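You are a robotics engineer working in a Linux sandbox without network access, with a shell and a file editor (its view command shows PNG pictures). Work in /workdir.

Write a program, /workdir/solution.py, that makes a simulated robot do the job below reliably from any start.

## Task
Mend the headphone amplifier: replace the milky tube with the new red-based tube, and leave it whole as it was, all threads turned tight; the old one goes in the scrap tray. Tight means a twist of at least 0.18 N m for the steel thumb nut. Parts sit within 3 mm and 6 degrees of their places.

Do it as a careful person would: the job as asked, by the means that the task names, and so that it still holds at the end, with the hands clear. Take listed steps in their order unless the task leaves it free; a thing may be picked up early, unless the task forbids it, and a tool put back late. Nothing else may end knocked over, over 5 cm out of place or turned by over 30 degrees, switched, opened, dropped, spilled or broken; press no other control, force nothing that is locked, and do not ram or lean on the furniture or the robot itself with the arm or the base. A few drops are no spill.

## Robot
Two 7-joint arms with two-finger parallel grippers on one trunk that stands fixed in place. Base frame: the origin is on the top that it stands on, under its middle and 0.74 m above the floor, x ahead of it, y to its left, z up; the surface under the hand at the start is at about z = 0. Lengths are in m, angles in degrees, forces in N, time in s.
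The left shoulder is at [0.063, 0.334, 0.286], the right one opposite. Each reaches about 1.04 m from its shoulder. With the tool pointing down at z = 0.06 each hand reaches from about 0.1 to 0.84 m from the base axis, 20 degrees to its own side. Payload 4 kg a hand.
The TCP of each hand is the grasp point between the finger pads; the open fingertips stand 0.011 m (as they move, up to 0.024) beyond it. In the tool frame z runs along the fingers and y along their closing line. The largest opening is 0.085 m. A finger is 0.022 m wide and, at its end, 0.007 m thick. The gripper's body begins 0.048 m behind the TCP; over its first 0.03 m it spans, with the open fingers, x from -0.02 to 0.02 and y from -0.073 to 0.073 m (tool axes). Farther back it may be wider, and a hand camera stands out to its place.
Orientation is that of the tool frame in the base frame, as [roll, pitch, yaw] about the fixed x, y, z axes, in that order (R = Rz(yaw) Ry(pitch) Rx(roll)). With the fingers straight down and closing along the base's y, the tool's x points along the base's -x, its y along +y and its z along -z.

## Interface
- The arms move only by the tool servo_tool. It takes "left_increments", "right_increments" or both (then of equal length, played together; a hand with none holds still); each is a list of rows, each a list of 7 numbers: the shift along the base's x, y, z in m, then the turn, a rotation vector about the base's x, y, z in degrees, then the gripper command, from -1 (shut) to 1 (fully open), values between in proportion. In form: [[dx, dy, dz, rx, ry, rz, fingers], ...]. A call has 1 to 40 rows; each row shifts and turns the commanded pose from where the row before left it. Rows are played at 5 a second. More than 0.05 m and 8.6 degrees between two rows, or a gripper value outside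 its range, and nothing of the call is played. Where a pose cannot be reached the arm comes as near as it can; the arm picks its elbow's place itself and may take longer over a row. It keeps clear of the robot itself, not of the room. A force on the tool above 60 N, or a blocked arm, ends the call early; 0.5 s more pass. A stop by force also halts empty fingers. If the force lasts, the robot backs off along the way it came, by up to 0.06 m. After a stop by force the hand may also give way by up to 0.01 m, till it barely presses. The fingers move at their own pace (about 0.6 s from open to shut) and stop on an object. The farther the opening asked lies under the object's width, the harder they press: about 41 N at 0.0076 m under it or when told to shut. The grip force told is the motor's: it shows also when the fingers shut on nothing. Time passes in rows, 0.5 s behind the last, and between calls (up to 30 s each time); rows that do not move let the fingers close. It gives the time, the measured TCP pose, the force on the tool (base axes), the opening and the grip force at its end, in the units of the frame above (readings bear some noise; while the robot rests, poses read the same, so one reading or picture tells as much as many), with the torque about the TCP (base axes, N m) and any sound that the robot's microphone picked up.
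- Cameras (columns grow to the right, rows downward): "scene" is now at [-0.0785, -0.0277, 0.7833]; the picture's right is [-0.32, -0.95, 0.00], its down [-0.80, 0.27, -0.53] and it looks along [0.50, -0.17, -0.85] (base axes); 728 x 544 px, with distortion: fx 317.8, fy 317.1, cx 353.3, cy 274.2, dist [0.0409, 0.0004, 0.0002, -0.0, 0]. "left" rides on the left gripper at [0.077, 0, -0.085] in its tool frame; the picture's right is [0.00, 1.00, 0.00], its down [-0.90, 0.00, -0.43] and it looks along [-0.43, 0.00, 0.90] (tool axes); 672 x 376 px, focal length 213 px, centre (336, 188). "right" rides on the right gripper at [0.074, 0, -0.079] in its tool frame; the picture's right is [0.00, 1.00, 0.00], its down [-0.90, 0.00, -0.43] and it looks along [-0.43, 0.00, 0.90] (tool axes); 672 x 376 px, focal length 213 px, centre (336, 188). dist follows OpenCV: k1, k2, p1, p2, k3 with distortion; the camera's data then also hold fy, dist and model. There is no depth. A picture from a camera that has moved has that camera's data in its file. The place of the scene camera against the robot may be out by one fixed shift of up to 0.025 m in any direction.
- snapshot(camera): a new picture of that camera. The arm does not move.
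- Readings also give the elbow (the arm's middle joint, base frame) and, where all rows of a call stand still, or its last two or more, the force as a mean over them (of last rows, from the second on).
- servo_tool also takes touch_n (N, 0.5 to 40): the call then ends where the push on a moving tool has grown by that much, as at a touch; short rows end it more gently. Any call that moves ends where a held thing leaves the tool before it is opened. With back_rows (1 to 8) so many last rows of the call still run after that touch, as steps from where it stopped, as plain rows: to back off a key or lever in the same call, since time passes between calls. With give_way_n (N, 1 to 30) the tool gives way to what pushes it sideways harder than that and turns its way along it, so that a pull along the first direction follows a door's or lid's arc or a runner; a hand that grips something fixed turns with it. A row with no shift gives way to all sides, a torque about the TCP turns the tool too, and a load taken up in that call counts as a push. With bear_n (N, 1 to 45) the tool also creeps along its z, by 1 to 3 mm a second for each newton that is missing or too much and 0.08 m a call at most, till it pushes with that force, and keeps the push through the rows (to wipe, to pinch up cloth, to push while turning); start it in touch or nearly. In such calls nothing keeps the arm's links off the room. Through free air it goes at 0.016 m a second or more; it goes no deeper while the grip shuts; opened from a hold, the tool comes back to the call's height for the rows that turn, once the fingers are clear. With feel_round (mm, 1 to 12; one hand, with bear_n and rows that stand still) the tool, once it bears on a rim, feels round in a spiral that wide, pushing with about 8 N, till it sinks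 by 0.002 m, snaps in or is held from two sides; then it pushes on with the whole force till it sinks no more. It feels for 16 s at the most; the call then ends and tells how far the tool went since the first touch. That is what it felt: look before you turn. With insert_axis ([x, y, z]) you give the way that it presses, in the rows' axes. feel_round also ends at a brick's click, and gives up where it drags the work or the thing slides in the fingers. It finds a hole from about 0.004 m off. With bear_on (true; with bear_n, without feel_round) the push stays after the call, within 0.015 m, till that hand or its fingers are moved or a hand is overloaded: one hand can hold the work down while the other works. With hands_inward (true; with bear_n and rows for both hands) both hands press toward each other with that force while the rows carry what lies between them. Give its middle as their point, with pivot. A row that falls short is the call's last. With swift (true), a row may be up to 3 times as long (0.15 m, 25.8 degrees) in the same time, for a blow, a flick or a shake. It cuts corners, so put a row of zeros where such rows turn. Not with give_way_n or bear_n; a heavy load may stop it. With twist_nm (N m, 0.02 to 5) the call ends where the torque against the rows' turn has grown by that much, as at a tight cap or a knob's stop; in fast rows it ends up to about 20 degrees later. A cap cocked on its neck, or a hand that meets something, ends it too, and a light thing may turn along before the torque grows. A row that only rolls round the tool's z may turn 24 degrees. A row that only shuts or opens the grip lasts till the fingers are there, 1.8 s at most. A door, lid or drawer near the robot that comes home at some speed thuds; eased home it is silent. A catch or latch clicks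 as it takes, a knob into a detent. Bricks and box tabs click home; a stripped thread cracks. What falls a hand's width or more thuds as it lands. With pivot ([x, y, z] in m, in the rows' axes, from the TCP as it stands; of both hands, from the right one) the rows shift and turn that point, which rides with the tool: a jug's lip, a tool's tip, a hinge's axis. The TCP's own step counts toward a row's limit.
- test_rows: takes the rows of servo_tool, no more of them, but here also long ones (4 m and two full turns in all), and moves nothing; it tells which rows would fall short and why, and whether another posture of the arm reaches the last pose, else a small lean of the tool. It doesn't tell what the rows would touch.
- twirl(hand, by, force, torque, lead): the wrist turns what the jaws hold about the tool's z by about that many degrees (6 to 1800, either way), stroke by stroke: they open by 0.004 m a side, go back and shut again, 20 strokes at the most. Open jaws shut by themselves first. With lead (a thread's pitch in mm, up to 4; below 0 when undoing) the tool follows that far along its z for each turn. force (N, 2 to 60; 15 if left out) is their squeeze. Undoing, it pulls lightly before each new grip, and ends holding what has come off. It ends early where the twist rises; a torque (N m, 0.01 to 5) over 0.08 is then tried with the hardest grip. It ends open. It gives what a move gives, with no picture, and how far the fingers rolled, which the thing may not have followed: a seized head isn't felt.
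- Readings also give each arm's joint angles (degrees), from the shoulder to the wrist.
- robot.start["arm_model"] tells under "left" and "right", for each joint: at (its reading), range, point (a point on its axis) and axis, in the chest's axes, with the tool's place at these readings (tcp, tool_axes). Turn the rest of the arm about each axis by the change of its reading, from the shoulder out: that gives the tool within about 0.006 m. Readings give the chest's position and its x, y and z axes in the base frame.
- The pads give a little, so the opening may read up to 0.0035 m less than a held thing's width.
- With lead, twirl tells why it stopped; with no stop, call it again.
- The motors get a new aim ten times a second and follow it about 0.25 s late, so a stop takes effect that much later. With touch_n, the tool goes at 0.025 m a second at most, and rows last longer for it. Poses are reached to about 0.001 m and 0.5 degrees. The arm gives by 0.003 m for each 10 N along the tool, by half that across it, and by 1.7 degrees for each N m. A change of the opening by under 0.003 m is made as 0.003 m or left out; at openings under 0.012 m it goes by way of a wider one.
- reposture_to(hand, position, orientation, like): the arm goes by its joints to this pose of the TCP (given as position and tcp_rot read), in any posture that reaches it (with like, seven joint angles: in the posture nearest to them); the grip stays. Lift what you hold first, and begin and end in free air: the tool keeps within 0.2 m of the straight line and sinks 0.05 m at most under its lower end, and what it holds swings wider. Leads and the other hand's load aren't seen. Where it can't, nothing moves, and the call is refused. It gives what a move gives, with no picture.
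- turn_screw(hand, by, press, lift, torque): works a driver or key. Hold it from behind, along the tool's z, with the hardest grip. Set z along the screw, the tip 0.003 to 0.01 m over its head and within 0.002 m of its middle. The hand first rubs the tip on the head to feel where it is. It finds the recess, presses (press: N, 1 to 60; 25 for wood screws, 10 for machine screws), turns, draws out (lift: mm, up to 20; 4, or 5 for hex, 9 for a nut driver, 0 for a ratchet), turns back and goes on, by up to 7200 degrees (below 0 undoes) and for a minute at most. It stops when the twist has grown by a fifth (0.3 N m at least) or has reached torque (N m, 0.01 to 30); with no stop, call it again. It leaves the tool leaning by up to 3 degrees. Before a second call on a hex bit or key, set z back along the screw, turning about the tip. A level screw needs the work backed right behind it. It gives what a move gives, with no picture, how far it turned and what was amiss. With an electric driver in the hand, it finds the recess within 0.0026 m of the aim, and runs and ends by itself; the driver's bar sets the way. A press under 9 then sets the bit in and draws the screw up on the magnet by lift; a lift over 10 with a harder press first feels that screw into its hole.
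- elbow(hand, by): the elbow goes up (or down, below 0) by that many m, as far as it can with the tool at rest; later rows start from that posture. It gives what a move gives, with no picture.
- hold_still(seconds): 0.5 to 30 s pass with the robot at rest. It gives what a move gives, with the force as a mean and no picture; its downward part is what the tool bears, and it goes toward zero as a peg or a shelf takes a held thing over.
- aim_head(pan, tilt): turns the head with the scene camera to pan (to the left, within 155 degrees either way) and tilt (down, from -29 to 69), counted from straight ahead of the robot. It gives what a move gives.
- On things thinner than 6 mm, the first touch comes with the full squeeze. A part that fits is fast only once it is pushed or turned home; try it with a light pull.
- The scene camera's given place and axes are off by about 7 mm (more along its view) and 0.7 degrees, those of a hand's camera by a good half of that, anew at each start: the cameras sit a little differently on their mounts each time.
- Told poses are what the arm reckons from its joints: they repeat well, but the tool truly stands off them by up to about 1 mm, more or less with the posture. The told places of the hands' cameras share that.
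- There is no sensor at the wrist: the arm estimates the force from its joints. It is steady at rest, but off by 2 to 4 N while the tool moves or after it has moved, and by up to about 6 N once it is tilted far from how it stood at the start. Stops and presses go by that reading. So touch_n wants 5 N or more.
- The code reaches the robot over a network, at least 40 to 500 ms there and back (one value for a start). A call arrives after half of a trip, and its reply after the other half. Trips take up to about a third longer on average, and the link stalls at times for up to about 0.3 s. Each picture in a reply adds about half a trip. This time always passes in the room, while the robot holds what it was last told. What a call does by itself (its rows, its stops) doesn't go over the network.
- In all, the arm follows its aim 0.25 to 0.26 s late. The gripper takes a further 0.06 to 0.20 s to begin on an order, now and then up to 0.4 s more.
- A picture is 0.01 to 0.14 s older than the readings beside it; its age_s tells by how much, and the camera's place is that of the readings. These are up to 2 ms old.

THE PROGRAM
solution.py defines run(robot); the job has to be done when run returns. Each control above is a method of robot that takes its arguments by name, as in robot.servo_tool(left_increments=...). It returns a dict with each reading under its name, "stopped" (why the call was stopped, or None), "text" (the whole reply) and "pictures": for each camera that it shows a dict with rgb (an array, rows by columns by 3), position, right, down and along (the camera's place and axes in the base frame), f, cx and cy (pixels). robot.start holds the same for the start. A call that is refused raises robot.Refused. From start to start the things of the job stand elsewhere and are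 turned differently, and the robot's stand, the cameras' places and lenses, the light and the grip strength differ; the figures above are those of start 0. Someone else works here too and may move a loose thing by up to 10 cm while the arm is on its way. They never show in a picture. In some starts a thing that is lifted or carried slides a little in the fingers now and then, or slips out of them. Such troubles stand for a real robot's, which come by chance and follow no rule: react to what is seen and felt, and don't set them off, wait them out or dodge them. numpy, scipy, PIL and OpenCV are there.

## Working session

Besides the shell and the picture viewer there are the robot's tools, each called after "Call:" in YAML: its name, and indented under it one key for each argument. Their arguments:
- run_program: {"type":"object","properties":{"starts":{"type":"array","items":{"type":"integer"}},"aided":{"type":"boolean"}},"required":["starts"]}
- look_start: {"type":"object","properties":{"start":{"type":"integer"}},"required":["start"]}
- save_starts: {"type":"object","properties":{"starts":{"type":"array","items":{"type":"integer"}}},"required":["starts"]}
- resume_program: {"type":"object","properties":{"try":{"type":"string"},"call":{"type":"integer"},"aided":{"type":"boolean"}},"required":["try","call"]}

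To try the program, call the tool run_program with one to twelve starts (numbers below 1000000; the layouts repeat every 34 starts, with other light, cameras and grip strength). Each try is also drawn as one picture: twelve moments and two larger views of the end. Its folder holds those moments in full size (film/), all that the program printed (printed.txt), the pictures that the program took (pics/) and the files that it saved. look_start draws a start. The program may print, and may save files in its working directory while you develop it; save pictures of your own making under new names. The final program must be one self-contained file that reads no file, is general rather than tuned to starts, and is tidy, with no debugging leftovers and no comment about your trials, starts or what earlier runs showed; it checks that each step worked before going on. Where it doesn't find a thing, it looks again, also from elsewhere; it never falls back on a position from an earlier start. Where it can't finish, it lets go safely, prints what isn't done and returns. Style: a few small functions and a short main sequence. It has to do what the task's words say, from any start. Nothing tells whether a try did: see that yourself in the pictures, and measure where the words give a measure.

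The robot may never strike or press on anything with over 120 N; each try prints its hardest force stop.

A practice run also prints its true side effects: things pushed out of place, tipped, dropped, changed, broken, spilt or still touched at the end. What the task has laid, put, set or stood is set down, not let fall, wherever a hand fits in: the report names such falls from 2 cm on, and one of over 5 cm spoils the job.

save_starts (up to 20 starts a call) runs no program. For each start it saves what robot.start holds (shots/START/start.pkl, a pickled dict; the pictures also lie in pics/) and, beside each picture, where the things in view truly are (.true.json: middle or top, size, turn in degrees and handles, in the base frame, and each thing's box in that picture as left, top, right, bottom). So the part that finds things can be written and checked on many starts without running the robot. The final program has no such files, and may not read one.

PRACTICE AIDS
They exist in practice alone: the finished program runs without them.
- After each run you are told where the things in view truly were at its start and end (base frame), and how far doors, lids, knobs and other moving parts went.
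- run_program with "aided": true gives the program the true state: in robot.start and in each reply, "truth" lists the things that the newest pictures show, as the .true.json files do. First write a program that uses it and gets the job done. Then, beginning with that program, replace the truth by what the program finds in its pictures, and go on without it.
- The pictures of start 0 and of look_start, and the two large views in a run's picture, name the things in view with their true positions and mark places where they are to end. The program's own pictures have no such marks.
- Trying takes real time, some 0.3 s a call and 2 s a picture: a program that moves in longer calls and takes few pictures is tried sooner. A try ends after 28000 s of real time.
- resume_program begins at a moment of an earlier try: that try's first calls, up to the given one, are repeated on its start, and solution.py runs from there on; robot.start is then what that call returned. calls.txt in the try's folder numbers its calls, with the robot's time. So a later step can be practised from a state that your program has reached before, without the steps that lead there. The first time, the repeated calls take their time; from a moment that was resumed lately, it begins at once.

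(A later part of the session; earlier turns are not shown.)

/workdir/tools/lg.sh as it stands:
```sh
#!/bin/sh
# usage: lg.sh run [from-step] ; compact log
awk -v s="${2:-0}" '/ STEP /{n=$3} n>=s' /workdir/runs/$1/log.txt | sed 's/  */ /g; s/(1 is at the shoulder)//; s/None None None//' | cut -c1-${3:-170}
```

Call:
run_program:
  starts: [8,9,24,29,34,35,36,37,38,39,40,41]
  aided: true

```text
start 8: the program ran to its end; ended at 972 s after 539 calls; force stops 0; side effects: none; picture: runs/046_start8/film.png
truly, at the start (base frame, m): tube shield middle [0.366, -0.129, 0.097], turned 135.0 degrees; tube cage middle [0.366, -0.129, 0.105], turned 135.0 degrees; output tube middle [0.395, -0.159, 0.096], turned 135.0 degrees; output tube middle [0.336, -0.1, 0.096], turned 135.0 degrees; red-based tube middle [0.3, 0.051, 0.018], turned -2.0 degrees; steel thumb nut middle [0.417, -0.18, 0.158], turned 135.0 degrees; steel thumb nut middle [0.315, -0.078, 0.158], turned 135.0 degrees; scrap top [0.525, -0.278, 0.014], turned 135.0 degrees; headphone amplifier middle [0.343, -0.152, 0.085], turned 135.0 degrees; scrap tray middle [0.525, -0.278, 0.023], turned 135.0 degrees; black project board middle [0.311, -0.184, 0.011], turned 135.0 degrees; blue tape carton middle [0.279, -0.583, 0.009], turned 132.0 degrees
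truly, at the end (base frame, m): tube cage middle [0.366, -0.131, 0.105], turned 135.0 degrees; red-based tube middle [0.366, -0.13, 0.096], turned -171.0 degrees; steel thumb nut middle [0.417, -0.181, 0.158], turned -75.0 degrees; steel thumb nut middle [0.315, -0.079, 0.158], turned 107.0 degrees; milky tube middle [0.522, -0.27, 0.028], turned -22.0 degrees; scrap top [0.526, -0.278, 0.014], turned 135.0 degrees; blue tape carton middle [0.279, -0.583, 0.009], turned 132.0 degrees; red tape carton middle [0.389, -0.7, 0.009], turned 139.0 degrees
end 18 cpu 69

start 9: the program ran to its end; ended at 1285 s after 589 calls; force stops 0; side effects: none; picture: runs/046_start9/film.png
truly, at the start (base frame, m): tube shield middle [0.183, -0.1, 0.097], turned -90.0 degrees; tube cage middle [0.183, -0.1, 0.105], turned -90.0 degrees; red-based tube middle [0.122, -0.243, 0.021], turned 140.0 degrees; steel thumb nut middle [0.183, -0.028, 0.158], turned -90.0 degrees; steel thumb nut middle [0.183, -0.172, 0.158], turned -90.0 degrees; scrap top [0.175, 0.118, 0.014], turned -90.0 degrees; headphone amplifier middle [0.215, -0.1, 0.085], turned -90.0 degrees; blue tape carton middle [0.565, 0.16, 0.009], turned -93.0 degrees; amp leaflet middle [0.534, -0.557, 0.133], turned -93.0 degrees; black project board middle [0.26, -0.1, 0.011], turned -90.0 degrees
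truly, at the end (base frame, m): tube shield middle [0.18, -0.1, 0.097], turned -85.0 degrees; tube cage middle [0.18, -0.1, 0.105], turned -90.0 degrees; steel thumb nut middle [0.182, -0.028, 0.158], turned -124.0 degrees; steel thumb nut middle [0.181, -0.172, 0.158], turned 51.0 degrees; milky tube middle [0.168, 0.119, 0.028], turned -26.0 degrees; scrap top [0.174, 0.118, 0.014], turned -90.0 degrees; yellow band t-shirt middle [0.273, -0.665, 0.035], its own corners (two of the hem, then the upper outer ends) [[0.193, -0.659, 0.002], [0.272, -0.639, 0.001], [0.291, -0.763, 0.001], [0.213, -0.592, 0.003]], the middle of its top edge [0.366, -0.717, 0.002], 18% lying open; small brown tray middle [0.098, -0.768, 0.009], turned -90.0 degrees; blue patch plug middle [0.02, 0.607, 0.006], turned 0.0 degrees; orange patch lead middle [0.07, 0.563, 0.003]; blue patch plug middle [-0.02, 0.607, 0.006], turned 0.0 degrees; blue patch lead middle [0.0, 0.507, 0.003]; orange patch plug middle [0.05, 0.463, 0.006], turned 0.0 degrees; orange cloth middle [0.31, 0.534, 0.018], its own corners [[0.297, 0.542, 0.001], [0.24, 0.448, 0.002], [0.333, 0.529, 0.003], [0.354, 0.663, -0.001]], 29% lying open; white patch lead middle [-0.07, 0.562, 0.003]; white patch plug middle [-0.05, 0.463, 0.006], turned 0.0 degrees
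there is no way to move the new tube
the left thumb nut slipped out of the fingers
end 18 cpu 92

start 24: the program ran to its end; ended at 991 s after 572 calls; force stops 0; side effects: none; picture: runs/046_start24/film.png
truly, at the start (base frame, m): tube shield middle [0.183, -0.1, 0.097], turned -90.0 degrees; tube cage middle [0.183, -0.1, 0.105], turned -90.0 degrees; red-based tube middle [0.141, -0.248, 0.024], turned -157.0 degrees; steel thumb nut middle [0.183, -0.028, 0.158], turned -90.0 degrees; steel thumb nut middle [0.183, -0.172, 0.158], turned -90.0 degrees; scrap top [0.175, 0.118, 0.014], turned -90.0 degrees; amp leaflet middle [0.509, -0.506, 0.133], turned -90.0 degrees; headphone amplifier middle [0.215, -0.1, 0.085], turned -90.0 degrees; black project board middle [0.26, -0.1, 0.011], turned -90.0 degrees; blue tape carton middle [0.565, 0.16, 0.009], turned -93.0 degrees
truly, at the end (base frame, m): tube shield middle [0.181, -0.1, 0.097], turned -91.0 degrees; tube cage middle [0.181, -0.1, 0.105], turned -90.0 degrees; steel thumb nut middle [0.182, -0.028, 0.158], turned -93.0 degrees; steel thumb nut middle [0.181, -0.171, 0.158], turned 54.0 degrees; milky tube middle [0.172, 0.112, 0.028], turned -16.0 degrees; scrap top [0.175, 0.118, 0.014], turned -90.0 degrees; yellow band t-shirt middle [0.273, -0.665, 0.035], its own corners (two of the hem, then the upper outer ends) [[0.193, -0.659, 0.002], [0.272, -0.639, 0.001], [0.291, -0.763, 0.001], [0.213, -0.592, 0.003]], the middle of its top edge [0.366, -0.717, 0.002], 18% lying open; small brown tray middle [0.098, -0.768, 0.009], turned -90.0 degrees; blue patch plug middle [0.02, 0.607, 0.006], turned 0.0 degrees; orange patch lead middle [0.07, 0.563, 0.003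]; blue patch plug middle [-0.02, 0.607, 0.006], turned 0.0 degrees; blue patch lead middle [0.0, 0.507, 0.003]; orange patch plug middle [0.05, 0.463, 0.006], turned 0.0 degrees; orange cloth middle [0.31, 0.534, 0.018], its own corners [[0.297, 0.542, 0.001], [0.24, 0.448, 0.002], [0.333, 0.529, 0.003], [0.354, 0.663, -0.001]], 29% lying open; white patch lead middle [-0.07, 0.562, 0.003]; white patch plug middle [-0.05, 0.463, 0.006], turned 0.0 degrees
end 18 cpu 56

start 29: the program ran to its end; ended at 926 s after 509 calls; force stops 0; side effects: none; picture: runs/046_start29/film.png
truly, at the start (base frame, m): tube shield middle [0.183, -0.1, 0.097], turned -90.0 degrees; tube cage middle [0.183, -0.1, 0.105], turned -90.0 degrees; red-based tube middle [0.08, -0.219, 0.014], turned -118.0 degrees; steel thumb nut middle [0.183, -0.028, 0.158], turned -90.0 degrees; steel thumb nut middle [0.183, -0.172, 0.158], turned -90.0 degrees; scrap top [0.175, 0.118, 0.014], turned -90.0 degrees; amp leaflet middle [0.534, -0.446, 0.133], turned -89.0 degrees; headphone amplifier middle [0.215, -0.1, 0.085], turned -90.0 degrees; black project board middle [0.26, -0.1, 0.011], turned -90.0 degrees; blue tape carton middle [0.565, 0.16, 0.009], turned -93.0 degrees
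truly, at the end (base frame, m): tube shield middle [0.181, -0.099, 0.097], turned -90.0 degrees; retainer bar middle [0.181, -0.099, 0.142], turned -90.0 degrees; tube cage middle [0.343, -0.155, 0.056], turned -91.0 degrees; output tube middle [0.182, -0.058, 0.096], turned -90.0 degrees; output tube middle [0.182, -0.142, 0.096], turned -90.0 degrees; red-based tube middle [0.182, -0.1, 0.096], turned 115.0 degrees; steel thumb nut middle [0.283, 0.07, 0.018], turned -165.0 degrees; steel thumb nut middle [0.358, 0.04, 0.018], turned 166.0 degrees; milky tube middle [0.174, 0.109, 0.028], turned 136.0 degrees; scrap top [0.175, 0.118, 0.014], turned -90.0 degrees; yellow band t-shirt middle [0.273, -0.665, 0.035], its own corners (two of the hem, then the upper outer ends) [[0.193, -0.659, 0.002], [0.272, -0.639, 0.001], [0.291, -0.763, 0.001], [0.213, -0.592, 0.003]], the middle of its top edge [0.366, -0.717, 0.002], 18% lying open; blue patch plug middle [0.02, 0.607, 0.006], turned 0.0 degrees; orange patch lead middle [0.07, 0.563, 0.003]; small brown tray middle [0.098, -0.768, 0.009], turned -90.0 degrees; blue patch plug middle [-0.02, 0.607, 0.006], turned 0.0 degrees; blue patch lead middle [0.0, 0.507, 0.003]
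the cage is not where it was
Not done: the cage could not be put in its seat
end 14 cpu 67

start 34: the program ran to its end; ended at 1095 s after 600 calls; force stops 0; side effects: none; picture: runs/046_start34/film.png
truly, at the start (base frame, m): tube shield middle [0.366, -0.129, 0.097], turned 135.0 degrees; tube cage middle [0.366, -0.129, 0.105], turned 135.0 degrees; output tube middle [0.395, -0.159, 0.096], turned 135.0 degrees; red-based tube middle [0.315, 0.068, 0.014], turned -23.0 degrees; steel thumb nut middle [0.416, -0.18, 0.158], turned 135.0 degrees; steel thumb nut middle [0.315, -0.078, 0.158], turned 135.0 degrees; scrap top [0.525, -0.278, 0.014], turned 135.0 degrees; scrap tray middle [0.525, -0.278, 0.023], turned 135.0 degrees; red tape carton middle [0.389, -0.7, 0.009], turned 139.0 degrees; blue tape carton middle [0.279, -0.583, 0.009], turned 132.0 degrees; orange cloth middle [0.724, -0.668, 0.018], its own corners [[0.739, -0.664, 0.001], [0.713, -0.557, 0.002], [0.705, -0.68, 0.003], [0.784, -0.79, -0.001]], 29% lying open; headphone amplifier middle [0.343, -0.152, 0.085], turned 135.0 degrees; take log notepad middle [0.569, -0.81, 0.005], turned 140.0 degrees
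truly, at the end (base frame, m): tube cage middle [0.367, -0.127, 0.105], turned 135.0 degrees; red-based tube middle [0.367, -0.127, 0.096], turned 54.0 degrees; steel thumb nut middle [0.418, -0.178, 0.158], turned -64.0 degrees; steel thumb nut middle [0.316, -0.077, 0.158], turned -83.0 degrees; milky tube middle [0.529, -0.274, 0.028], turned -159.0 degrees; scrap top [0.526, -0.277, 0.014], turned 135.0 degrees; blue tape carton middle [0.279, -0.583, 0.009], turned 132.0 degrees; red tape carton middle [0.389, -0.7, 0.009], turned 139.0 degrees
end 18 cpu 47

start 35: the program ran to its end; ended at 1321 s after 613 calls; force stops 0; side effects: none; picture: runs/046_start35/film.png
truly, at the start (base frame, m): tube shield middle [0.183, -0.1, 0.097], turned -90.0 degrees; tube cage middle [0.183, -0.1, 0.105], turned -90.0 degrees; red-based tube middle [0.197, -0.302, 0.024], turned 46.0 degrees; steel thumb nut middle [0.183, -0.028, 0.158], turned -90.0 degrees; steel thumb nut middle [0.183, -0.172, 0.158], turned -90.0 degrees; scrap top [0.175, 0.118, 0.014], turned -90.0 degrees; amp leaflet middle [0.539, -0.575, 0.133], turned -88.0 degrees; blue tape carton middle [0.565, 0.16, 0.009], turned -93.0 degrees; yellow band t-shirt middle [0.273, -0.665, 0.035], its own corners (two of the hem, then the upper outer ends) [[0.193, -0.659, 0.002], [0.272, -0.639, 0.001], [0.291, -0.763, 0.001], [0.213, -0.592, 0.003]], the middle of its top edge [0.366, -0.717, 0.002], 18% lying open
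truly, at the end (base frame, m): tube shield middle [0.187, -0.097, 0.097], turned -91.0 degrees; tube cage middle [0.187, -0.098, 0.105], turned -90.0 degrees; steel thumb nut middle [0.187, -0.026, 0.158], turned -94.0 degrees; steel thumb nut middle [0.185, -0.17, 0.158], turned 81.0 degrees; milky tube middle [0.182, 0.102, 0.028], turned 27.0 degrees; scrap top [0.176, 0.117, 0.014], turned -90.0 degrees; yellow band t-shirt middle [0.273, -0.665, 0.035], its own corners (two of the hem, then the upper outer ends) [[0.193, -0.659, 0.002], [0.272, -0.639, 0.001], [0.291, -0.763, 0.001], [0.213, -0.592, 0.003]], the middle of its top edge [0.366, -0.717, 0.002], 18% lying open; blue patch plug middle [0.02, 0.607, 0.006], turned 0.0 degrees; small brown tray middle [0.098, -0.768, 0.009], turned -90.0 degrees; orange patch lead middle [0.07, 0.563, 0.003]; blue patch plug middle [-0.02, 0.607, 0.006], turned 0.0 degrees; blue patch lead middle [0.0, 0.507, 0.003]; orange patch plug middle [0.05, 0.463, 0.006], turned 0.0 degrees; orange cloth middle [0.31, 0.534, 0.018], its own corners [[0.297, 0.542, 0.001], [0.24, 0.448, 0.002], [0.333, 0.529, 0.003], [0.354, 0.663, -0.001]], 29% lying open; white patch lead middle [-0.07, 0.562, 0.003]; white patch plug middle [-0.05, 0.463, 0.006], turned 0.0 degrees
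end 18 cpu 89

start 36: the program ran to its end; ended at 1034 s after 540 calls; force stops 0; side effects: none; picture: runs/046_start36/film.png
truly, at the start (base frame, m): tube shield middle [0.233, 0.25, 0.097], turned -90.0 degrees; tube cage middle [0.233, 0.25, 0.105], turned -90.0 degrees; red-based tube middle [0.139, -0.001, 0.014], turned -43.0 degrees; steel thumb nut middle [0.233, 0.322, 0.158], turned -90.0 degrees; steel thumb nut middle [0.233, 0.178, 0.158], turned -90.0 degrees; scrap top [0.225, 0.468, 0.014], turned -90.0 degrees; headphone amplifier middle [0.265, 0.25, 0.085], turned -90.0 degrees; amp leaflet middle [0.582, -0.185, 0.133], turned -89.0 degrees; scrap tray middle [0.225, 0.468, 0.023], turned -90.0 degrees; black project board middle [0.31, 0.25, 0.011], turned -90.0 degrees
truly, at the end (base frame, m): tube shield middle [0.232, 0.249, 0.097], turned -90.0 degrees; retainer bar middle [0.233, 0.249, 0.142], turned -90.0 degrees; tube cage middle [0.232, 0.249, 0.105], turned -89.0 degrees; red-based tube middle [0.232, 0.25, 0.096], turned 53.0 degrees; steel thumb nut middle [0.232, 0.321, 0.158], turned -95.0 degrees; steel thumb nut middle [0.233, 0.177, 0.158], turned 79.0 degrees; milky tube middle [0.23, 0.463, 0.028], turned 172.0 degrees; scrap top [0.225, 0.468, 0.014], turned -90.0 degrees; orange patch plug middle [0.14, 0.813, 0.006], turned 0.0 degrees; orange patch plug middle [0.1, 0.813, 0.006], turned 0.0 degrees; white patch plug middle [0.0, 0.813, 0.006], turned 0.0 degrees; scrap tray middle [0.225, 0.468, 0.023], turned -90.0 degrees; blue patch lead middle [0.05, 0.857, 0.003]; purple patch lead middle [0.19, 0.858, 0.003]; white patch plug middle [-0.04, 0.813, 0.006], turned 0.0 degrees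; small brown tray middle [0.148, -0.418, 0.009], turned -90.0 degrees
end 18 cpu 42

start 37: the program ran to its end; ended at 986 s after 599 calls; force stops 0; side effects: none; picture: runs/046_start37/film.png
truly, at the start (base frame, m): tube shield middle [0.183, -0.1, 0.097], turned -90.0 degrees; tube cage middle [0.183, -0.1, 0.105], turned -90.0 degrees; output tube middle [0.183, -0.058, 0.096], turned -90.0 degrees; red-based tube middle [0.087, -0.117, 0.014], turned 140.0 degrees; steel thumb nut middle [0.183, -0.028, 0.158], turned -90.0 degrees; steel thumb nut middle [0.183, -0.172, 0.158], turned -90.0 degrees; scrap top [0.175, 0.118, 0.014], turned -90.0 degrees; amp leaflet middle [0.518, -0.476, 0.133], turned -92.0 degrees; blue tape carton middle [0.565, 0.16, 0.009], turned -93.0 degrees; red tape carton middle [0.57, 0.32, 0.009], turned -86.0 degrees
truly, at the end (base frame, m): tube shield middle [0.184, -0.098, 0.097], turned -91.0 degrees; tube cage middle [0.183, -0.098, 0.105], turned -91.0 degrees; steel thumb nut middle [0.185, -0.026, 0.158], turned -135.0 degrees; steel thumb nut middle [0.182, -0.17, 0.158], turned 51.0 degrees; milky tube middle [0.172, 0.114, 0.028], turned 64.0 degrees; scrap top [0.175, 0.117, 0.014], turned -90.0 degrees; yellow band t-shirt middle [0.273, -0.665, 0.035], its own corners (two of the hem, then the upper outer ends) [[0.193, -0.659, 0.002], [0.272, -0.639, 0.001], [0.291, -0.763, 0.001], [0.213, -0.592, 0.003]], the middle of its top edge [0.366, -0.717, 0.002], 18% lying open; blue patch plug middle [0.02, 0.607, 0.006], turned 0.0 degrees; small brown tray middle [0.098, -0.768, 0.009], turned -90.0 degrees; orange patch lead middle [0.07, 0.563, 0.003]; blue patch plug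 middle [-0.02, 0.607, 0.006], turned 0.0 degrees; blue patch lead middle [0.0, 0.507, 0.003]; orange patch plug middle [0.05, 0.463, 0.006], turned 0.0 degrees; orange cloth middle [0.31, 0.534, 0.018], its own corners [[0.297, 0.542, 0.001], [0.24, 0.448, 0.002], [0.333, 0.529, 0.003], [0.354, 0.663, -0.001]], 29% lying open; white patch lead middle [-0.07, 0.562, 0.003]; white patch plug middle [-0.05, 0.463, 0.006], turned 0.0 degrees
end 18 cpu 51

start 38: the program ran to its end; ended at 1019 s after 553 calls; force stops 0; side effects: none; picture: runs/046_start38/film.png
truly, at the start (base frame, m): tube shield middle [0.366, -0.129, 0.097], turned 135.0 degrees; tube cage middle [0.366, -0.129, 0.105], turned 135.0 degrees; output tube middle [0.395, -0.159, 0.096], turned 135.0 degrees; output tube middle [0.336, -0.1, 0.096], turned 135.0 degrees; red-based tube middle [0.326, 0.056, 0.014], turned 32.0 degrees; steel thumb nut middle [0.416, -0.18, 0.158], turned 135.0 degrees; steel thumb nut middle [0.315, -0.078, 0.158], turned 135.0 degrees; scrap top [0.525, -0.278, 0.014], turned 135.0 degrees; scrap tray middle [0.525, -0.278, 0.023], turned 135.0 degrees; headphone amplifier middle [0.343, -0.152, 0.085], turned 135.0 degrees; blue tape carton middle [0.279, -0.583, 0.009], turned 132.0 degrees; red tape carton middle [0.389, -0.7, 0.009], turned 139.0 degrees
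truly, at the end (base frame, m): tube cage middle [0.365, -0.128, 0.105], turned 136.0 degrees; red-based tube middle [0.364, -0.128, 0.096], turned -86.0 degrees; steel thumb nut middle [0.416, -0.178, 0.158], turned -59.0 degrees; steel thumb nut middle [0.312, -0.079, 0.158], turned 135.0 degrees; milky tube middle [0.524, -0.273, 0.028], turned -152.0 degrees; scrap top [0.526, -0.278, 0.014], turned 135.0 degrees; blue tape carton middle [0.279, -0.583, 0.009], turned 132.0 degrees; red tape carton middle [0.389, -0.7, 0.009], turned 139.0 degrees
the cage is not where it was
end 18 cpu 73

start 39: the program ran to its end; ended at 1070 s after 580 calls; force stops 0; side effects: none; picture: runs/046_start39/film.png
truly, at the start (base frame, m): tube shield middle [0.183, -0.1, 0.097], turned -90.0 degrees; tube cage middle [0.183, -0.1, 0.105], turned -90.0 degrees; steel thumb nut middle [0.183, -0.028, 0.158], turned -90.0 degrees; steel thumb nut middle [0.183, -0.172, 0.158], turned -90.0 degrees; scrap top [0.175, 0.118, 0.014], turned -90.0 degrees; amp leaflet middle [0.538, -0.54, 0.133], turned -90.0 degrees; blue tape carton middle [0.565, 0.16, 0.009], turned -93.0 degrees; yellow band t-shirt middle [0.273, -0.665, 0.035], its own corners (two of the hem, then the upper outer ends) [[0.193, -0.659, 0.002], [0.272, -0.639, 0.001], [0.291, -0.763, 0.001], [0.213, -0.592, 0.003]], the middle of its top edge [0.366, -0.717, 0.002], 18% lying open; headphone amplifier middle [0.215, -0.1, 0.085], turned -90.0 degrees; red tape carton middle [0.57, 0.32, 0.009], turned -86.0 degrees; black project board middle [0.26, -0.1, 0.011], turned -90.0 degrees
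truly, at the end (base frame, m): tube shield middle [0.181, -0.099, 0.097], turned -87.0 degrees; tube cage middle [0.18, -0.1, 0.105], turned -91.0 degrees; steel thumb nut middle [0.182, -0.028, 0.158], turned -127.0 degrees; steel thumb nut middle [0.18, -0.172, 0.158], turned 79.0 degrees; milky tube middle [0.171, 0.111, 0.028], turned -10.0 degrees; scrap top [0.175, 0.117, 0.014], turned -90.0 degrees; yellow band t-shirt middle [0.273, -0.665, 0.035], its own corners (two of the hem, then the upper outer ends) [[0.193, -0.659, 0.002], [0.272, -0.639, 0.001], [0.291, -0.763, 0.001], [0.213, -0.592, 0.003]], the middle of its top edge [0.366, -0.717, 0.002], 18% lying open; purple patch plug middle [0.16, 0.607, 0.006], turned 0.0 degrees; small brown tray middle [0.098, -0.768, 0.009], turned -90.0 degrees; blue patch plug middle [0.02, 0.607, 0.006], turned 0.0 degrees; orange patch lead middle [0.07, 0.563, 0.003]; blue patch plug middle [-0.02, 0.607, 0.006], turned 0.0 degrees; blue patch lead middle [0.0, 0.507, 0.003]; orange patch plug middle [0.05, 0.463, 0.006], turned 0.0 degrees; orange cloth middle [0.31, 0.534, 0.018], its own corners [[0.297, 0.542, 0.001], [0.24, 0.448, 0.002], [0.333, 0.529, 0.003], [0.354, 0.663, -0.001]], 29% lying open; white patch lead middle [-0.07, 0.562, 0.003]
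end 18 cpu 57

start 40: the program ran to its end; ended at 1117 s after 594 calls; force stops 0; side effects: none; picture: runs/046_start40/film.png
truly, at the start (base frame, m): tube shield middle [0.183, -0.1, 0.097], turned -90.0 degrees; tube cage middle [0.183, -0.1, 0.105], turned -90.0 degrees; red-based tube middle [0.153, -0.272, 0.024], turned -12.0 degrees; steel thumb nut middle [0.183, -0.028, 0.158], turned -90.0 degrees; steel thumb nut middle [0.183, -0.172, 0.158], turned -90.0 degrees; scrap top [0.175, 0.118, 0.014], turned -90.0 degrees; amp leaflet middle [0.52, -0.5, 0.133], turned -89.0 degrees; blue tape carton middle [0.565, 0.16, 0.009], turned -93.0 degrees; headphone amplifier middle [0.215, -0.1, 0.085], turned -90.0 degrees
truly, at the end (base frame, m): tube shield middle [0.181, -0.101, 0.097], turned -81.0 degrees; tube cage middle [0.181, -0.101, 0.105], turned -90.0 degrees; steel thumb nut middle [0.181, -0.029, 0.158], turned -125.0 degrees; steel thumb nut middle [0.181, -0.173, 0.158], turned 172.0 degrees; milky tube middle [0.165, 0.127, 0.028], turned -27.0 degrees; scrap top [0.175, 0.117, 0.014], turned -90.0 degrees; yellow band t-shirt middle [0.273, -0.665, 0.035], its own corners (two of the hem, then the upper outer ends) [[0.193, -0.659, 0.002], [0.272, -0.639, 0.001], [0.291, -0.763, 0.001], [0.213, -0.592, 0.003]], the middle of its top edge [0.366, -0.717, 0.002], 18% lying open; small brown tray middle [0.098, -0.768, 0.009], turned -90.0 degrees; blue patch plug middle [0.02, 0.607, 0.006], turned 0.0 degrees; orange patch lead middle [0.07, 0.563, 0.003]; blue patch plug middle [-0.02, 0.607, 0.006], turned 0.0 degrees; blue patch lead middle [0.0, 0.507, 0.003]; orange patch plug middle [0.05, 0.463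, 0.006], turned 0.0 degrees; orange cloth middle [0.31, 0.534, 0.018], its own corners [[0.297, 0.542, 0.001], [0.24, 0.448, 0.002], [0.333, 0.529, 0.003], [0.354, 0.663, -0.001]], 29% lying open; white patch lead middle [-0.07, 0.562, 0.003]; white patch plug middle [-0.05, 0.463, 0.006], turned 0.0 degrees
there is no way to move the new tube
there is no way to move the new tube
there is no way to move the new tube
end 18 cpu 195

start 41: the program ran to its end; ended at 1065 s after 557 calls; force stops 0; side effects: none; picture: runs/046_start41/film.png
truly, at the start (base frame, m): tube shield middle [0.366, -0.129, 0.097], turned 135.0 degrees; tube cage middle [0.366, -0.129, 0.105], turned 135.0 degrees; output tube middle [0.395, -0.159, 0.096], turned 135.0 degrees; red-based tube middle [0.325, 0.055, 0.014], turned -40.0 degrees; steel thumb nut middle [0.417, -0.18, 0.158], turned 135.0 degrees; steel thumb nut middle [0.315, -0.078, 0.158], turned 135.0 degrees; scrap top [0.525, -0.278, 0.014], turned 135.0 degrees; scrap tray middle [0.525, -0.278, 0.023], turned 135.0 degrees; headphone amplifier middle [0.343, -0.152, 0.085], turned 135.0 degrees; black project board middle [0.311, -0.184, 0.011], turned 135.0 degrees
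truly, at the end (base frame, m): tube cage middle [0.366, -0.131, 0.105], turned 134.0 degrees; red-based tube middle [0.366, -0.131, 0.096], turned 79.0 degrees; steel thumb nut middle [0.416, -0.183, 0.158], turned -60.0 degrees; steel thumb nut middle [0.316, -0.079, 0.158], turned -67.0 degrees; milky tube middle [0.521, -0.273, 0.028], turned -70.0 degrees; scrap top [0.525, -0.278, 0.014], turned 135.0 degrees; blue tape carton middle [0.279, -0.583, 0.009], turned 132.0 degrees; red tape carton middle [0.389, -0.7, 0.009], turned 139.0 degrees
end 18 cpu 53
```

```bash
cd /workdir && ls && wc -l src/*.py && tools/lg.sh 046_start29 14 | head -80
```

```text
old
pics
runs
shots
solution.py
src
start0
tools
view
   68 src/a_head.py
   84 src/b_parts.py
  179 src/c_vision.py
  139 src/d_arm.py
  190 src/e_bench.py
  174 src/f_finding.py
  294 src/g_handling.py
   95 src/h_main.py
   33 src/x_collect.py
  122 src/x_debug.py
 1378 total
[613] STEP 14 transfer cage
[613] plan left cage in_its_seat 0.85 plain -0.3 -2.5 59.0 / 0 0 -0 hold 0.0 0.0 86.0 / 180 0 0 
[618] #50 standing cage sup 0.56 113.0 161.0 10.0 / 0 0 -0 err [2.1 0.1 0. ] yaw 0.0 
[621] #51 standing cage sup 0.68 54.8 140.7 10.0 / 0 0 0 err [-0.2 0.3 0. ] yaw 0.3 cpu 4.9
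[621] PRINT Trying again: the cage is not where it was
[621] #52 standing cage sup 0.71 54.8 140.7 10.0 / 0 0 0 err [-0.2 0.3 0. ] yaw 0.3 
[621] plan left cage in_its_seat 0.85 plain None 
[621] plan left cage in_its_seat 0.97 plain None 
[621] plan left cage on_the_mat 0.85 plain None 
[621] plan left cage on_the_mat 0.97 plain None 
[621] plan right cage on_the_mat 0.85 plain None 
[621] plan right cage on_the_mat 0.97 plain None 
[621] plan left cage on_the_mat 0.85 cramp 55.0 160.0 10.0 / 0 0 -0 hold 48.8 0.0 96.0 / 180 0 0 cpu 1.7
[632] #53 standing cage sup 0.65 54.8 141.4 10.0 / 0 0 0 err [ 0.5 0.3 -0. ] yaw 0.2 
[636] #54 standing cage sup 0.76 55.0 141.3 10.0 / 0 0 0 err [0.4 0.1 0. ] yaw 0.2 
[642] took 0.0561 37.0 q [ 57. 50. -13. 68. 11. 64. 19.] F [-0.9 1.4 0.3]
[655] push True from 53.7 163.6 99.9 / 0 0 -0 to 54.6 163.6 9.9 / -0 0 0 F [ 0.2 1.9 -1.1]
[655] let go cage 54.8 160.9 9.9 / -0 0 0 F [ 0.2 1.9 -1.1] w 0.0561
[658] #55 standing cage sup 0.76 54.7 161.9 10.0 / 0 0 -0 err [1. 0.4 0. ] yaw -0.1 
[658] plan left cage in_its_seat 0.85 plain None 
[658] plan left cage in_its_seat 0.97 plain None 
[658] plan left cage on_the_mat 0.85 plain None 
[658] plan left cage on_the_mat 0.97 plain None 
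[658] plan right cage on_the_mat 0.85 plain None 
[658] plan right cage on_the_mat 0.97 plain None 
[658] plan left cage on_the_mat 0.85 cramp 55.0 160.0 10.0 / 0 0 -0 hold 48.8 0.0 86.0 / 180 0 0 
[661] #56 standing cage sup 0.76 54.8 161.4 10.0 / 0 0 -0 err [0.5 0.3 0. ] yaw -0.0 
[666] #57 standing cage sup 0.82 54.5 160.4 10.0 / 0 0 0 err [-0.5 0.6 -0. ] yaw 0.2 
[672] took 0.0561 36.4 q [ 56. 52. -14. 67. 12. 63. 20.] F [-0.8 -0.1 0.9]
[685] push True from 54.7 163.5 100.7 / 0 0 0 to 55.8 162.7 9.8 / 0 -0 0 F [-2. 2. 0.3]
[685] let go cage 56.0 159.9 9.8 / 0 -0 0 F [-2. 2. 0.3] w 0.0561
[688] #58 standing cage sup 0.76 55.9 160.8 10.0 / 0 0 -0 err [ 0.9 0.2 -0. ] yaw -0.1 
[688] plan left cage in_its_seat 0.85 plain None 
[688] plan left cage in_its_seat 0.97 plain None 
[688] plan left cage on_the_mat 0.85 plain None 
[688] plan left cage on_the_mat 0.97 plain None 
[688] plan right cage on_the_mat 0.85 plain None 
[688] plan right cage on_the_mat 0.97 plain None 
[688] plan left cage on_the_mat 0.85 cramp -5.0 160.0 10.0 / 0 0 -0 hold 0.0 0.0 98.0 / 180 0 0 cpu 1.7
[693] #59 standing cage sup 0.54 55.8 162.0 10.0 / 0 0 -0 err [2.1 0.3 0. ] yaw -0.0 cpu 2.8
[699] #60 standing cage sup 0.85 55.8 159.6 10.0 / 0 0 0 err [-0.3 0.3 0. ] yaw 0.1 
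[705] took 0.0561 36.0 q [ 52. 46. -15. 77. 12. 59. 21.] F [-1.8 0. 1.1]
[719] push True from -5.0 162.5 99.9 / -0 -0 0 to -4.5 162.4 10.0 / -0 -0 -0 F [-0.2 1.5 0.9]
[719] let go cage -4.3 159.8 10.0 / -0 -0 -0 F [-0.2 1.5 0.9] w 0.0561
[722] #61 standing cage sup 0.59 -5.1 160.3 10.0 / 0 0 -1 err [1.4 0.2 0. ] yaw -0.8 
[722] plan left cage in_its_seat 0.85 plain None 
[722] plan left cage in_its_seat 0.97 plain None 
[722] plan left cage on_the_mat 0.85 plain None 
[722] plan left cage on_the_mat 0.97 plain None 
[722] plan right cage on_the_mat 0.85 plain None 
[722] plan right cage on_the_mat 0.97 plain None 
[722] plan left cage on_the_mat 0.85 cramp -5.0 160.0 10.0 / 0 0 -0 hold 0.0 0.0 98.0 / 180 0 0 cpu 1.3
[726] #62 standing cage sup 0.59 -4.8 160.2 10.0 / 0 0 -1 err [ 1.3 -0.1 0. ] yaw -0.7 
[728] #63 standing cage sup 0.85 -4.5 159.1 10.0 / 0 0 -0 err [ 0.2 -0.4 0. ] yaw -0.1 
[738] took 0.0561 37.0 q [ 47. 40. -16. 89. 13. 53. 24.] F [-1.7 0.5 -1.8]
[750] push True from -5.5 162.4 99.3 / -0 0 0 to -4.8 163.0 9.7 / 0 0 1 F [-0.9 1.5 4.1]
[750] let go cage -4.6 160.4 9.7 / 0 0 0 F [-0.9 1.5 4.1] w 0.0561
[753] #64 standing cage sup 0.61 -5.1 161.9 10.0 / 0 0 -0 err [1.9 0.2 0. ] yaw 0.0 
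[753] plan left cage in_its_seat 0.85 plain None 
[753] plan left cage in_its_seat 0.97 plain None 
[753] plan left cage on_the_mat 0.85 plain None 
[753] plan left cage on_the_mat 0.97 plain None 
[753] plan right cage on_the_mat 0.85 plain None 
[753] plan right cage on_the_mat 0.97 plain None 
[753] plan left cage on_the_mat 0.85 cramp 55.0 160.0 10.0 / 0 0 -0 hold 48.8 0.0 96.0 / 180 0 0 cpu 1.2
[758] #65 standing cage sup 0.58 -5.1 162.3 10.0 / 0 0 -0 err [2.3 0.2 0. ] yaw -0.0 
[761] #66 standing cage sup 0.79 -4.9 159.7 10.0 / 0 0 0 err [-0.2 0. 0. ] yaw 0.4 
[769] took 0.0561 36.9 q [ 50. 45. -17. 80. 14. 57. 21.] F [-1. -1.4 0.1]
[782] push True from 54.0 163.0 99.8 / -0 -0 0 to 55.4 163.7 10.6 / 0 0 -0 F [-0.2 1.4 -1.3]
[782] let go cage 55.6 161.0 10.6 / 0 0 -0 F [-0.2 1.4 -1.3] w 0.0561
[786] #67 standing cage sup 0.75 55.7 161.5 10.0 / 0 0 -0 err [ 0.6 0.4 -0. ] yaw -0.1 
[786] plan left cage in_its_seat 0.85 plain None 
[786] plan left cage in_its_seat 0.97 plain None 
[786] plan left cage on_the_mat 0.85 plain None 
[786] plan left cage on_the_mat 0.97 plain None 
[786] plan right cage on_the_mat 0.85 plain None 
[786] plan right cage on_the_mat 0.97 plain None 
[786] plan left cage on_the_mat 0.85 cramp 55.0 160.0 10.0 / 0 0 -0 hold 48.8 0.0 86.0 / 180 0 0 cpu 1.3
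[789] #68 standing cage sup 0.79 55.7 161.5 10.0 / 0 0 -0 err [ 0.6 0.4 -0. ] yaw -0.1 
[792] #69 standing cage sup 0.83 55.5 160.9 10.0 / 0 0 -0 err [0. 0.6 0. ] yaw -0.3 
```

```bash
cd /workdir && cat src/g_handling.py
```

```text
# ---------------------------------------------------------------- where things go

def on_the_mat(bench, part):
    return ([spot @ turn for turn in part.turns] for spot in bench.free_spots(part))


def in_its_seat(bench, part):
    return [bench.amp.frame @ part.seat], [bench.amp.frame @ part.seat @ turn for turn in part.turns]


def in_the_tray(bench, part):
    """Frames in which the tube leans far over, with its pins on the tray's floor."""
    for tilt, yaw in product((90, 75, 60, 52, 45, 35), (0, 30, -30, 60, -60, 90)):
        yield [bench.tray.frame @ pose(z=0.018, yaw=yaw + half) @ pose(x=-0.022, pitch=tilt) @ pose(z=-0.009) @ turn
               for half in (0, 180) for turn in part.turns[:4]]


def laid_on_the_mat(bench, part):
    """Lying frames from which the working arm can stand the tube up with ease."""
    hold = crosswise(0.046, 0, 50, 0, 0, 0.02)
    for spot in bench.free_spots(Part("room", [], (0.08, 0.08, 0.03))):
        frames = [pose(*spot[:2, 3], BOARD_TOP + 0.014, yaw, 90) @ pose(z=-0.0355) for yaw in range(0, 360, 15)]
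        yield [frame for frame in frames if bench.arm.strain(frame @ hold, hover(frame @ hold)) < 0.75
               and bench.fits(bench.arm, frame @ hold, part.open + 0.01, part)]


def hover(tcp):
    return raised(tcp, np.clip(0.22 - tcp[2, 3], 0.04, 0.09))


def crosswise(along, spin, lean, skew, yaw, back=0.0175):
    """A hold across a lying tube: so far from its foot, spun about its axis, leaning to its tip and turned about the vertical."""
    return pose(z=along, roll=skew) @ pose(yaw=spin, pitch=-lean) @ downward(z=back, yaw=yaw)


def first_that_fit(bench, arm, part, families):
    for family in families:
        yield from islice((hold for hold in family
                           if all(bench.fits(arm, part.frame @ hold, opening, part) for opening in (part.open, part.size[1]))), 1)


def plain_holds(bench, arm, part):
    """Poses of the TCP, in the part's frame, from which the arm can set it down upright."""
    if part.upright:
        families = [[turn @ downward(z=part.grip + more) for more in (0, 0.001)] for turn in part.turns]
    else:
        families = [[crosswise(along, spin, lean, 0, yaw, back) for back in np.arange(0.014, 0.0201, 0.001)]
                    for along, spin, lean, yaw in product((0.046, 0.02), (0, 10, -10, 20, -20), (50, 58, 42), (0, 180))]
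    return first_that_fit(bench, arm, part, families)


def cramped_holds(bench, arm, part):
    """Holds on a standing part that are higher up, off its middle or leaning."""
    shifts = dict.fromkeys(np.array([0, 1, -1, 2, -2]) * (part.size[0] - part.size[1]) / 5)
    heights = np.arange(part.grip - 0.022, part.size[2] - min(0.012, part.size[2] / 2 - 0.001), 0.002)
    return first_that_fit(bench, arm, part, ([turn @ pose(x, 0, z, pitch=lean) @ downward(z=0.022) for z in heights]
                                             for lean, x, turn in product((0, -15, 15, -30, -45), shifts, part.turns)))


def roomy_holds(bench, arm, part):
    """Holds on a lying tube that leave the hand room, as square and as near its middle as can be.

    Taken askew, it turns into line between the fingers.
    """
    def room(hold):
        return min(bench.room(arm, part.frame @ hold, part.open, solids), 0.1 * (0.98 - arm.strain(hover(part.frame @ hold))), 0.004)

    def cost(values, yaw):
        return abs(values[0] - 0.04) / 10 + abs(values[3]) / 8000 - 2 * room(crosswise(*values, yaw))

    solids = bench.solids(part)
    for yaw in (0, 180) * 2:
        best = differential_evolution(cost, [(0.02, 0.053), (-32, 32), (40, 140), (-20, 20)], (yaw,), maxiter=30, popsize=10, polish=False)
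        if room(hold := crosswise(*best.x, yaw)) > 0.001:
            yield hold


def plan(bench, arm, part, goals, most=0.98, holds=plain_holds):
    """A goal to which the arm can bring the part with at most this strain, and the hold for that; None if there is none.

    The goals come in groups, the best group first. Within a group, little strain and level fingers count.
    """
    start = arm.tcp if arm is bench.busy else bench.ready(arm)
    if arm.load:
        ways = [(arm.hold, [start])]
    else:
        arm.opening = part.open
        ways = ((hold, bench.route(arm, start, part.frame @ hold)) for hold in holds(bench, arm, part)
                if arm.strain(part.frame @ hold, hover(part.frame @ hold)) < most)
    ways, refused = list(islice(filter(last, ways), 12)), 0
    for group in goals(bench, part) if ways else []:
        options = [(max(arm.strain(goal @ hold, hover(goal @ hold), there[-1]), 0.4),
                    abs(there[-1][2, 1]) + abs((goal @ hold)[2, 1]), goal, hold, there)
                   for goal in group for hold, there in ways if there and bench.fits(arm, goal @ hold, part.open, part)]
        for strain, _, goal, hold, there in sorted(options, key=lambda option: option[0] + option[1]):
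            back = (there and strain < most and refused < 30 and bench.route(arm, hover(goal @ hold), bench.ready(arm))
                    and bench.route(arm, there[-1], goal @ hold, part, hold))
            if back:
                bench.use(arm)
                if arm.can_follow(there + back):
                    return goal, hold
                refused += 1
                if not arm.can_follow(there):
                    there.clear()
    return None


def choices(bench, part, goals):
    """Arms, goals, strains and holds to try, the best first. A part that lies, or is hard to get at, goes by way of the mat."""
    arms = bench.arm, bench.helper
    if part.upright:
        ways = (goals, plain_holds), (on_the_mat, plain_holds), (on_the_mat, cramped_holds)
        return [(arm, aim, most, holds) for (aim, holds), arm, most in product(ways, arms, (0.85, 0.97))
                if arm is bench.arm or aim is not in_its_seat]
    ways = (on_the_mat, 0.85, plain_holds), (laid_on_the_mat, 0.97, roomy_holds), (on_the_mat, 0.97, plain_holds)
    return [(arm, *way) for way, arm in product(ways, arms)]


# ---------------------------------------------------------------- taking and setting down

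PECKS = [pose(x / 1000, y / 1000) for x, y in ((0, 0), (0, 0), (1.5, 0), (-1.5, 0), (0, 1.5), (0, -1.5), (3, 0), (-3, 0),
                                              (1.5, 1.5), (-1.5, 1.5), (-1.5, -1.5), (1.5, -1.5), (0, 3), (0, -3))]


def take(bench, arm, part, hold):
    """Comes down on the part with open fingers, looking on the way, and grips it.

    The camera sees a lying tube too slantwise to do more than confirm its place.
    """
    arm.opening, planned = part.open, part.frame
    bench.travel(arm, hover(part.frame @ hold))
    for _ in range(1 + part.upright):
        seen = locate(bench, arm, part)
        shift, turn = step_between(planned, part.frame)
        if not seen or norm(shift) > (0.008 if part.upright else 0.018) or norm(turn) > 15:
            raise Trouble(f"the {part.name} is not where it was")
        if not part.upright:
            part.frame = planned
        arm.settle(raised(part.frame @ hold, 0.04))
    if arm.move(part.frame @ hold, 0.005, touch_n=8):
        raise Trouble(f"the fingers met something on their way to the {part.name}")
    arm.settle(part.frame @ hold)
    if not -0.0045 < arm.grip(part.shut) - part.size[1] < (0.0045 if part.upright else 0.011):
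        arm.grip(part.open)
        raise Trouble(f"the fingers missed the {part.name}")
    arm.load, arm.hold = part, inv(part.frame) @ arm.tcp


def let_go(bench, arm, frame):
    """Leaves the load at this frame and lifts the hand clear of it."""
    part, arm.load = arm.load, None
    bench.update(part, frame)
    arm.grip(part.open)
    arm.move(hover(arm.tcp), 0.02)


def check_hold(arm, view, hold, sag=0.002, in_front=()):
    """Corrects the hold by what the picture shows of the load, which may have slid down in the fingers."""
    def fitted(view, slide):
        return fit([view], part.shapes, raised(arm.tcp @ inv(hold), -slide), (0.002, 0.002, sag, 0, 0, 0 if part.round else 1))

    part = arm.load
    slides = np.arange(0, min(part.size[2], 0.027), 0.005) if sag else [0]
    slide = max(slides, key=lambda slide: fitted(view, slide)[2] - 0.12 * (slide > 0))
    frame, _, support = fitted(view.without(*in_front), slide)
    if support > SEEN + 0.12 * (slide > 0):
        arm.hold = inv(frame) @ arm.tcp
    part.frame = arm.carried


def set_down(bench, arm, goal):
    """Lowers the load until it touches, and lets go if that is at the right height."""
    part, hold = arm.load, arm.hold
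    bench.travel(arm, hover(goal @ hold))
    for allowed in (0.006, 0.012):
        touched = arm.move(raised(goal @ hold, -0.012), 0.004, touch_n=6)
        if arm.height(goal) > allowed:
            check_hold(arm, arm.look(), hold)
        if touched and arm.height(goal) < allowed:
            return let_go(bench, arm, raised(arm.carried, -arm.height(goal)))
    bench.clutter.append((goal, part.size))
    raise Trouble(f"the {part.name} does not come to rest where it should")


def line_up(bench, arm, seat, height, hold, radius=0):
    """Looks at the load and at the amplifier, and brings the load to this height over a frame in the amplifier's."""
    view = arm.look()
    check_hold(arm, view, hold, in_front=[placed(bench.amp.frame, tube) for tube in OUTPUT_TUBES if arm.carried[2, 3] < 0.125])
    frame, support = standing(bench, view, bench.amp, radius)
    if support > SEEN:
        bench.update(bench.amp, frame)
    arm.settle(raised(bench.amp.frame @ seat @ arm.hold, height))


def put_in(bench, arm, goal):
    """Lowers the load into its seat, and where it catches tries again a little to the side.

    The tube has to snap in. The other parts are held firmly enough to feel round for the way in.
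    """
    part, seat, hold = arm.load, inv(bench.amp.frame) @ goal, arm.hold
    snaps = part is bench.new
    bench.travel(arm, raised(goal @ hold, 0.195 - goal[2, 3]))
    line_up(bench, arm, seat, 0.175 - goal[2, 3], hold, 0.13)
    if arm.move(raised(bench.amp.frame @ seat @ arm.hold, part.entry + 0.008), 0.004, touch_n=6):
        arm.move(raised(arm.tcp, 0.008))
    for peck in PECKS if snaps else PECKS[:6]:
        line_up(bench, arm, seat @ peck, arm.height(goal), hold)
        arm.move(raised(bench.amp.frame @ seat @ peck @ arm.hold, -0.015), 0.003, touch_n=22 if snaps else 7)
        if not snaps and 0.0045 < arm.height(goal) < part.entry + 0.004:
            arm.play([[0] * 6] * 2, bear_n=9, feel_round=3)
        if "snap" in arm.reply["text"] if snaps else arm.height(goal) < 0.0045:
            part.seated = True
            return let_go(bench, arm, goal)
        arm.move(raised(arm.tcp, max(0.01, part.entry + 0.008 - arm.height(goal))), 0.004)
    raise Trouble(f"the {part.name} does not go into its place")


# ---------------------------------------------------------------- the thumb nuts

PITCH, THREAD, TIGHT = 0.001, 0.0062, 0.18


def over_post(bench, arm, nut, height, yaw):
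    point = raised(bench.amp.frame @ nut.seat, nut.grip + height)[:3, 3]
    return downward(*point, arm.facing(point) + yaw)


def stroke(bench, arm, nut, height, start, end, **options):
    """Grips the nut anew and turns it; start and end are the hand's yaws from the middle of its range."""
    target, arm.load = over_post(bench, arm, nut, height, start), None
    arm.roll(start - wrapped(heading(arm.tcp[:3, 0]) - arm.facing(target[:3, 3])), opening=nut.open)
    arm.settle(target)
    arm.load, arm.hold = nut, downward(z=nut.grip)
    return arm.roll(end - start, (end - start) / 360 * PITCH, nut.shut, **options)


def comes_free(arm):
    """Pulls lightly and tells whether the hand could follow."""
    before = arm.tcp
    arm.move(raised(before, 0.0045 + max(arm.reading("ft_force")[2], 0) / 2000))
    return arm.tcp[2, 3] - before[2, 3] > 0.0025


def unscrew(bench, arm, nut):
    for count in range(24):
        stroke(bench, arm, nut, min(count * PITCH / 2, THREAD), -90, 90)
        if count >= 10 and comes_free(arm):
            return
    raise Trouble(f"the {nut.name} does not come off")


def start_thread(bench, arm, goal):
    """Sets the nut on its post and turns it, until a light pull shows that it has caught."""
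    nut, hold = arm.load, arm.hold
    start = over_post(bench, arm, nut, 0.028, 115)
    seat = inv(bench.amp.frame) @ start @ inv(hold)
    seat[:3, 3] = nut.seat[:3, 3]
    bench.travel(arm, start)
    for peck in PECKS:
        line_up(bench, arm, seat @ peck, 0.016, hold, 0.13)
        arm.move(raised(arm.tcp, -0.02), 0.002, touch_n=6)
        arm.roll(-230, -0.001)
        if not comes_free(arm):
            nut.seated = True
            return let_go(bench, arm, goal)
        arm.move(raised(arm.tcp, 0.008))
        arm.roll(230)
    raise Trouble(f"the {nut.name} does not catch its thread")


def twists(arm):
    """Turns on in small steps with the hardest grip, and returns the torques met on the way, the highest last."""
    torques = []
    for _ in range(8):
        arm.roll(-6, opening=0.0)
        torques.append(arm.reading("ft_torque")[2])
    return sorted(torques)


def tighten(bench, nut):
    """Runs the nut down until, twice in a row, it takes clearly more twist than asked. Tells whether it came to that."""
    arm, free, firm = bench.arm, [], 0
    for count in range(1, 20):
        stiff = stroke(bench, arm, nut, max(THREAD - count * PITCH / 2, 0), 100, -80, twist_nm=0.25)
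        if count <= 2:
            free += twists(arm)
        elif stiff or count > 10:
            firm = firm + 1 if np.mean(twists(arm)[-2:]) - np.mean(free) > TIGHT + 0.03 else 0
        if firm == 2:
            break
    let_go(bench, arm, nut.frame)
    return firm == 2
```

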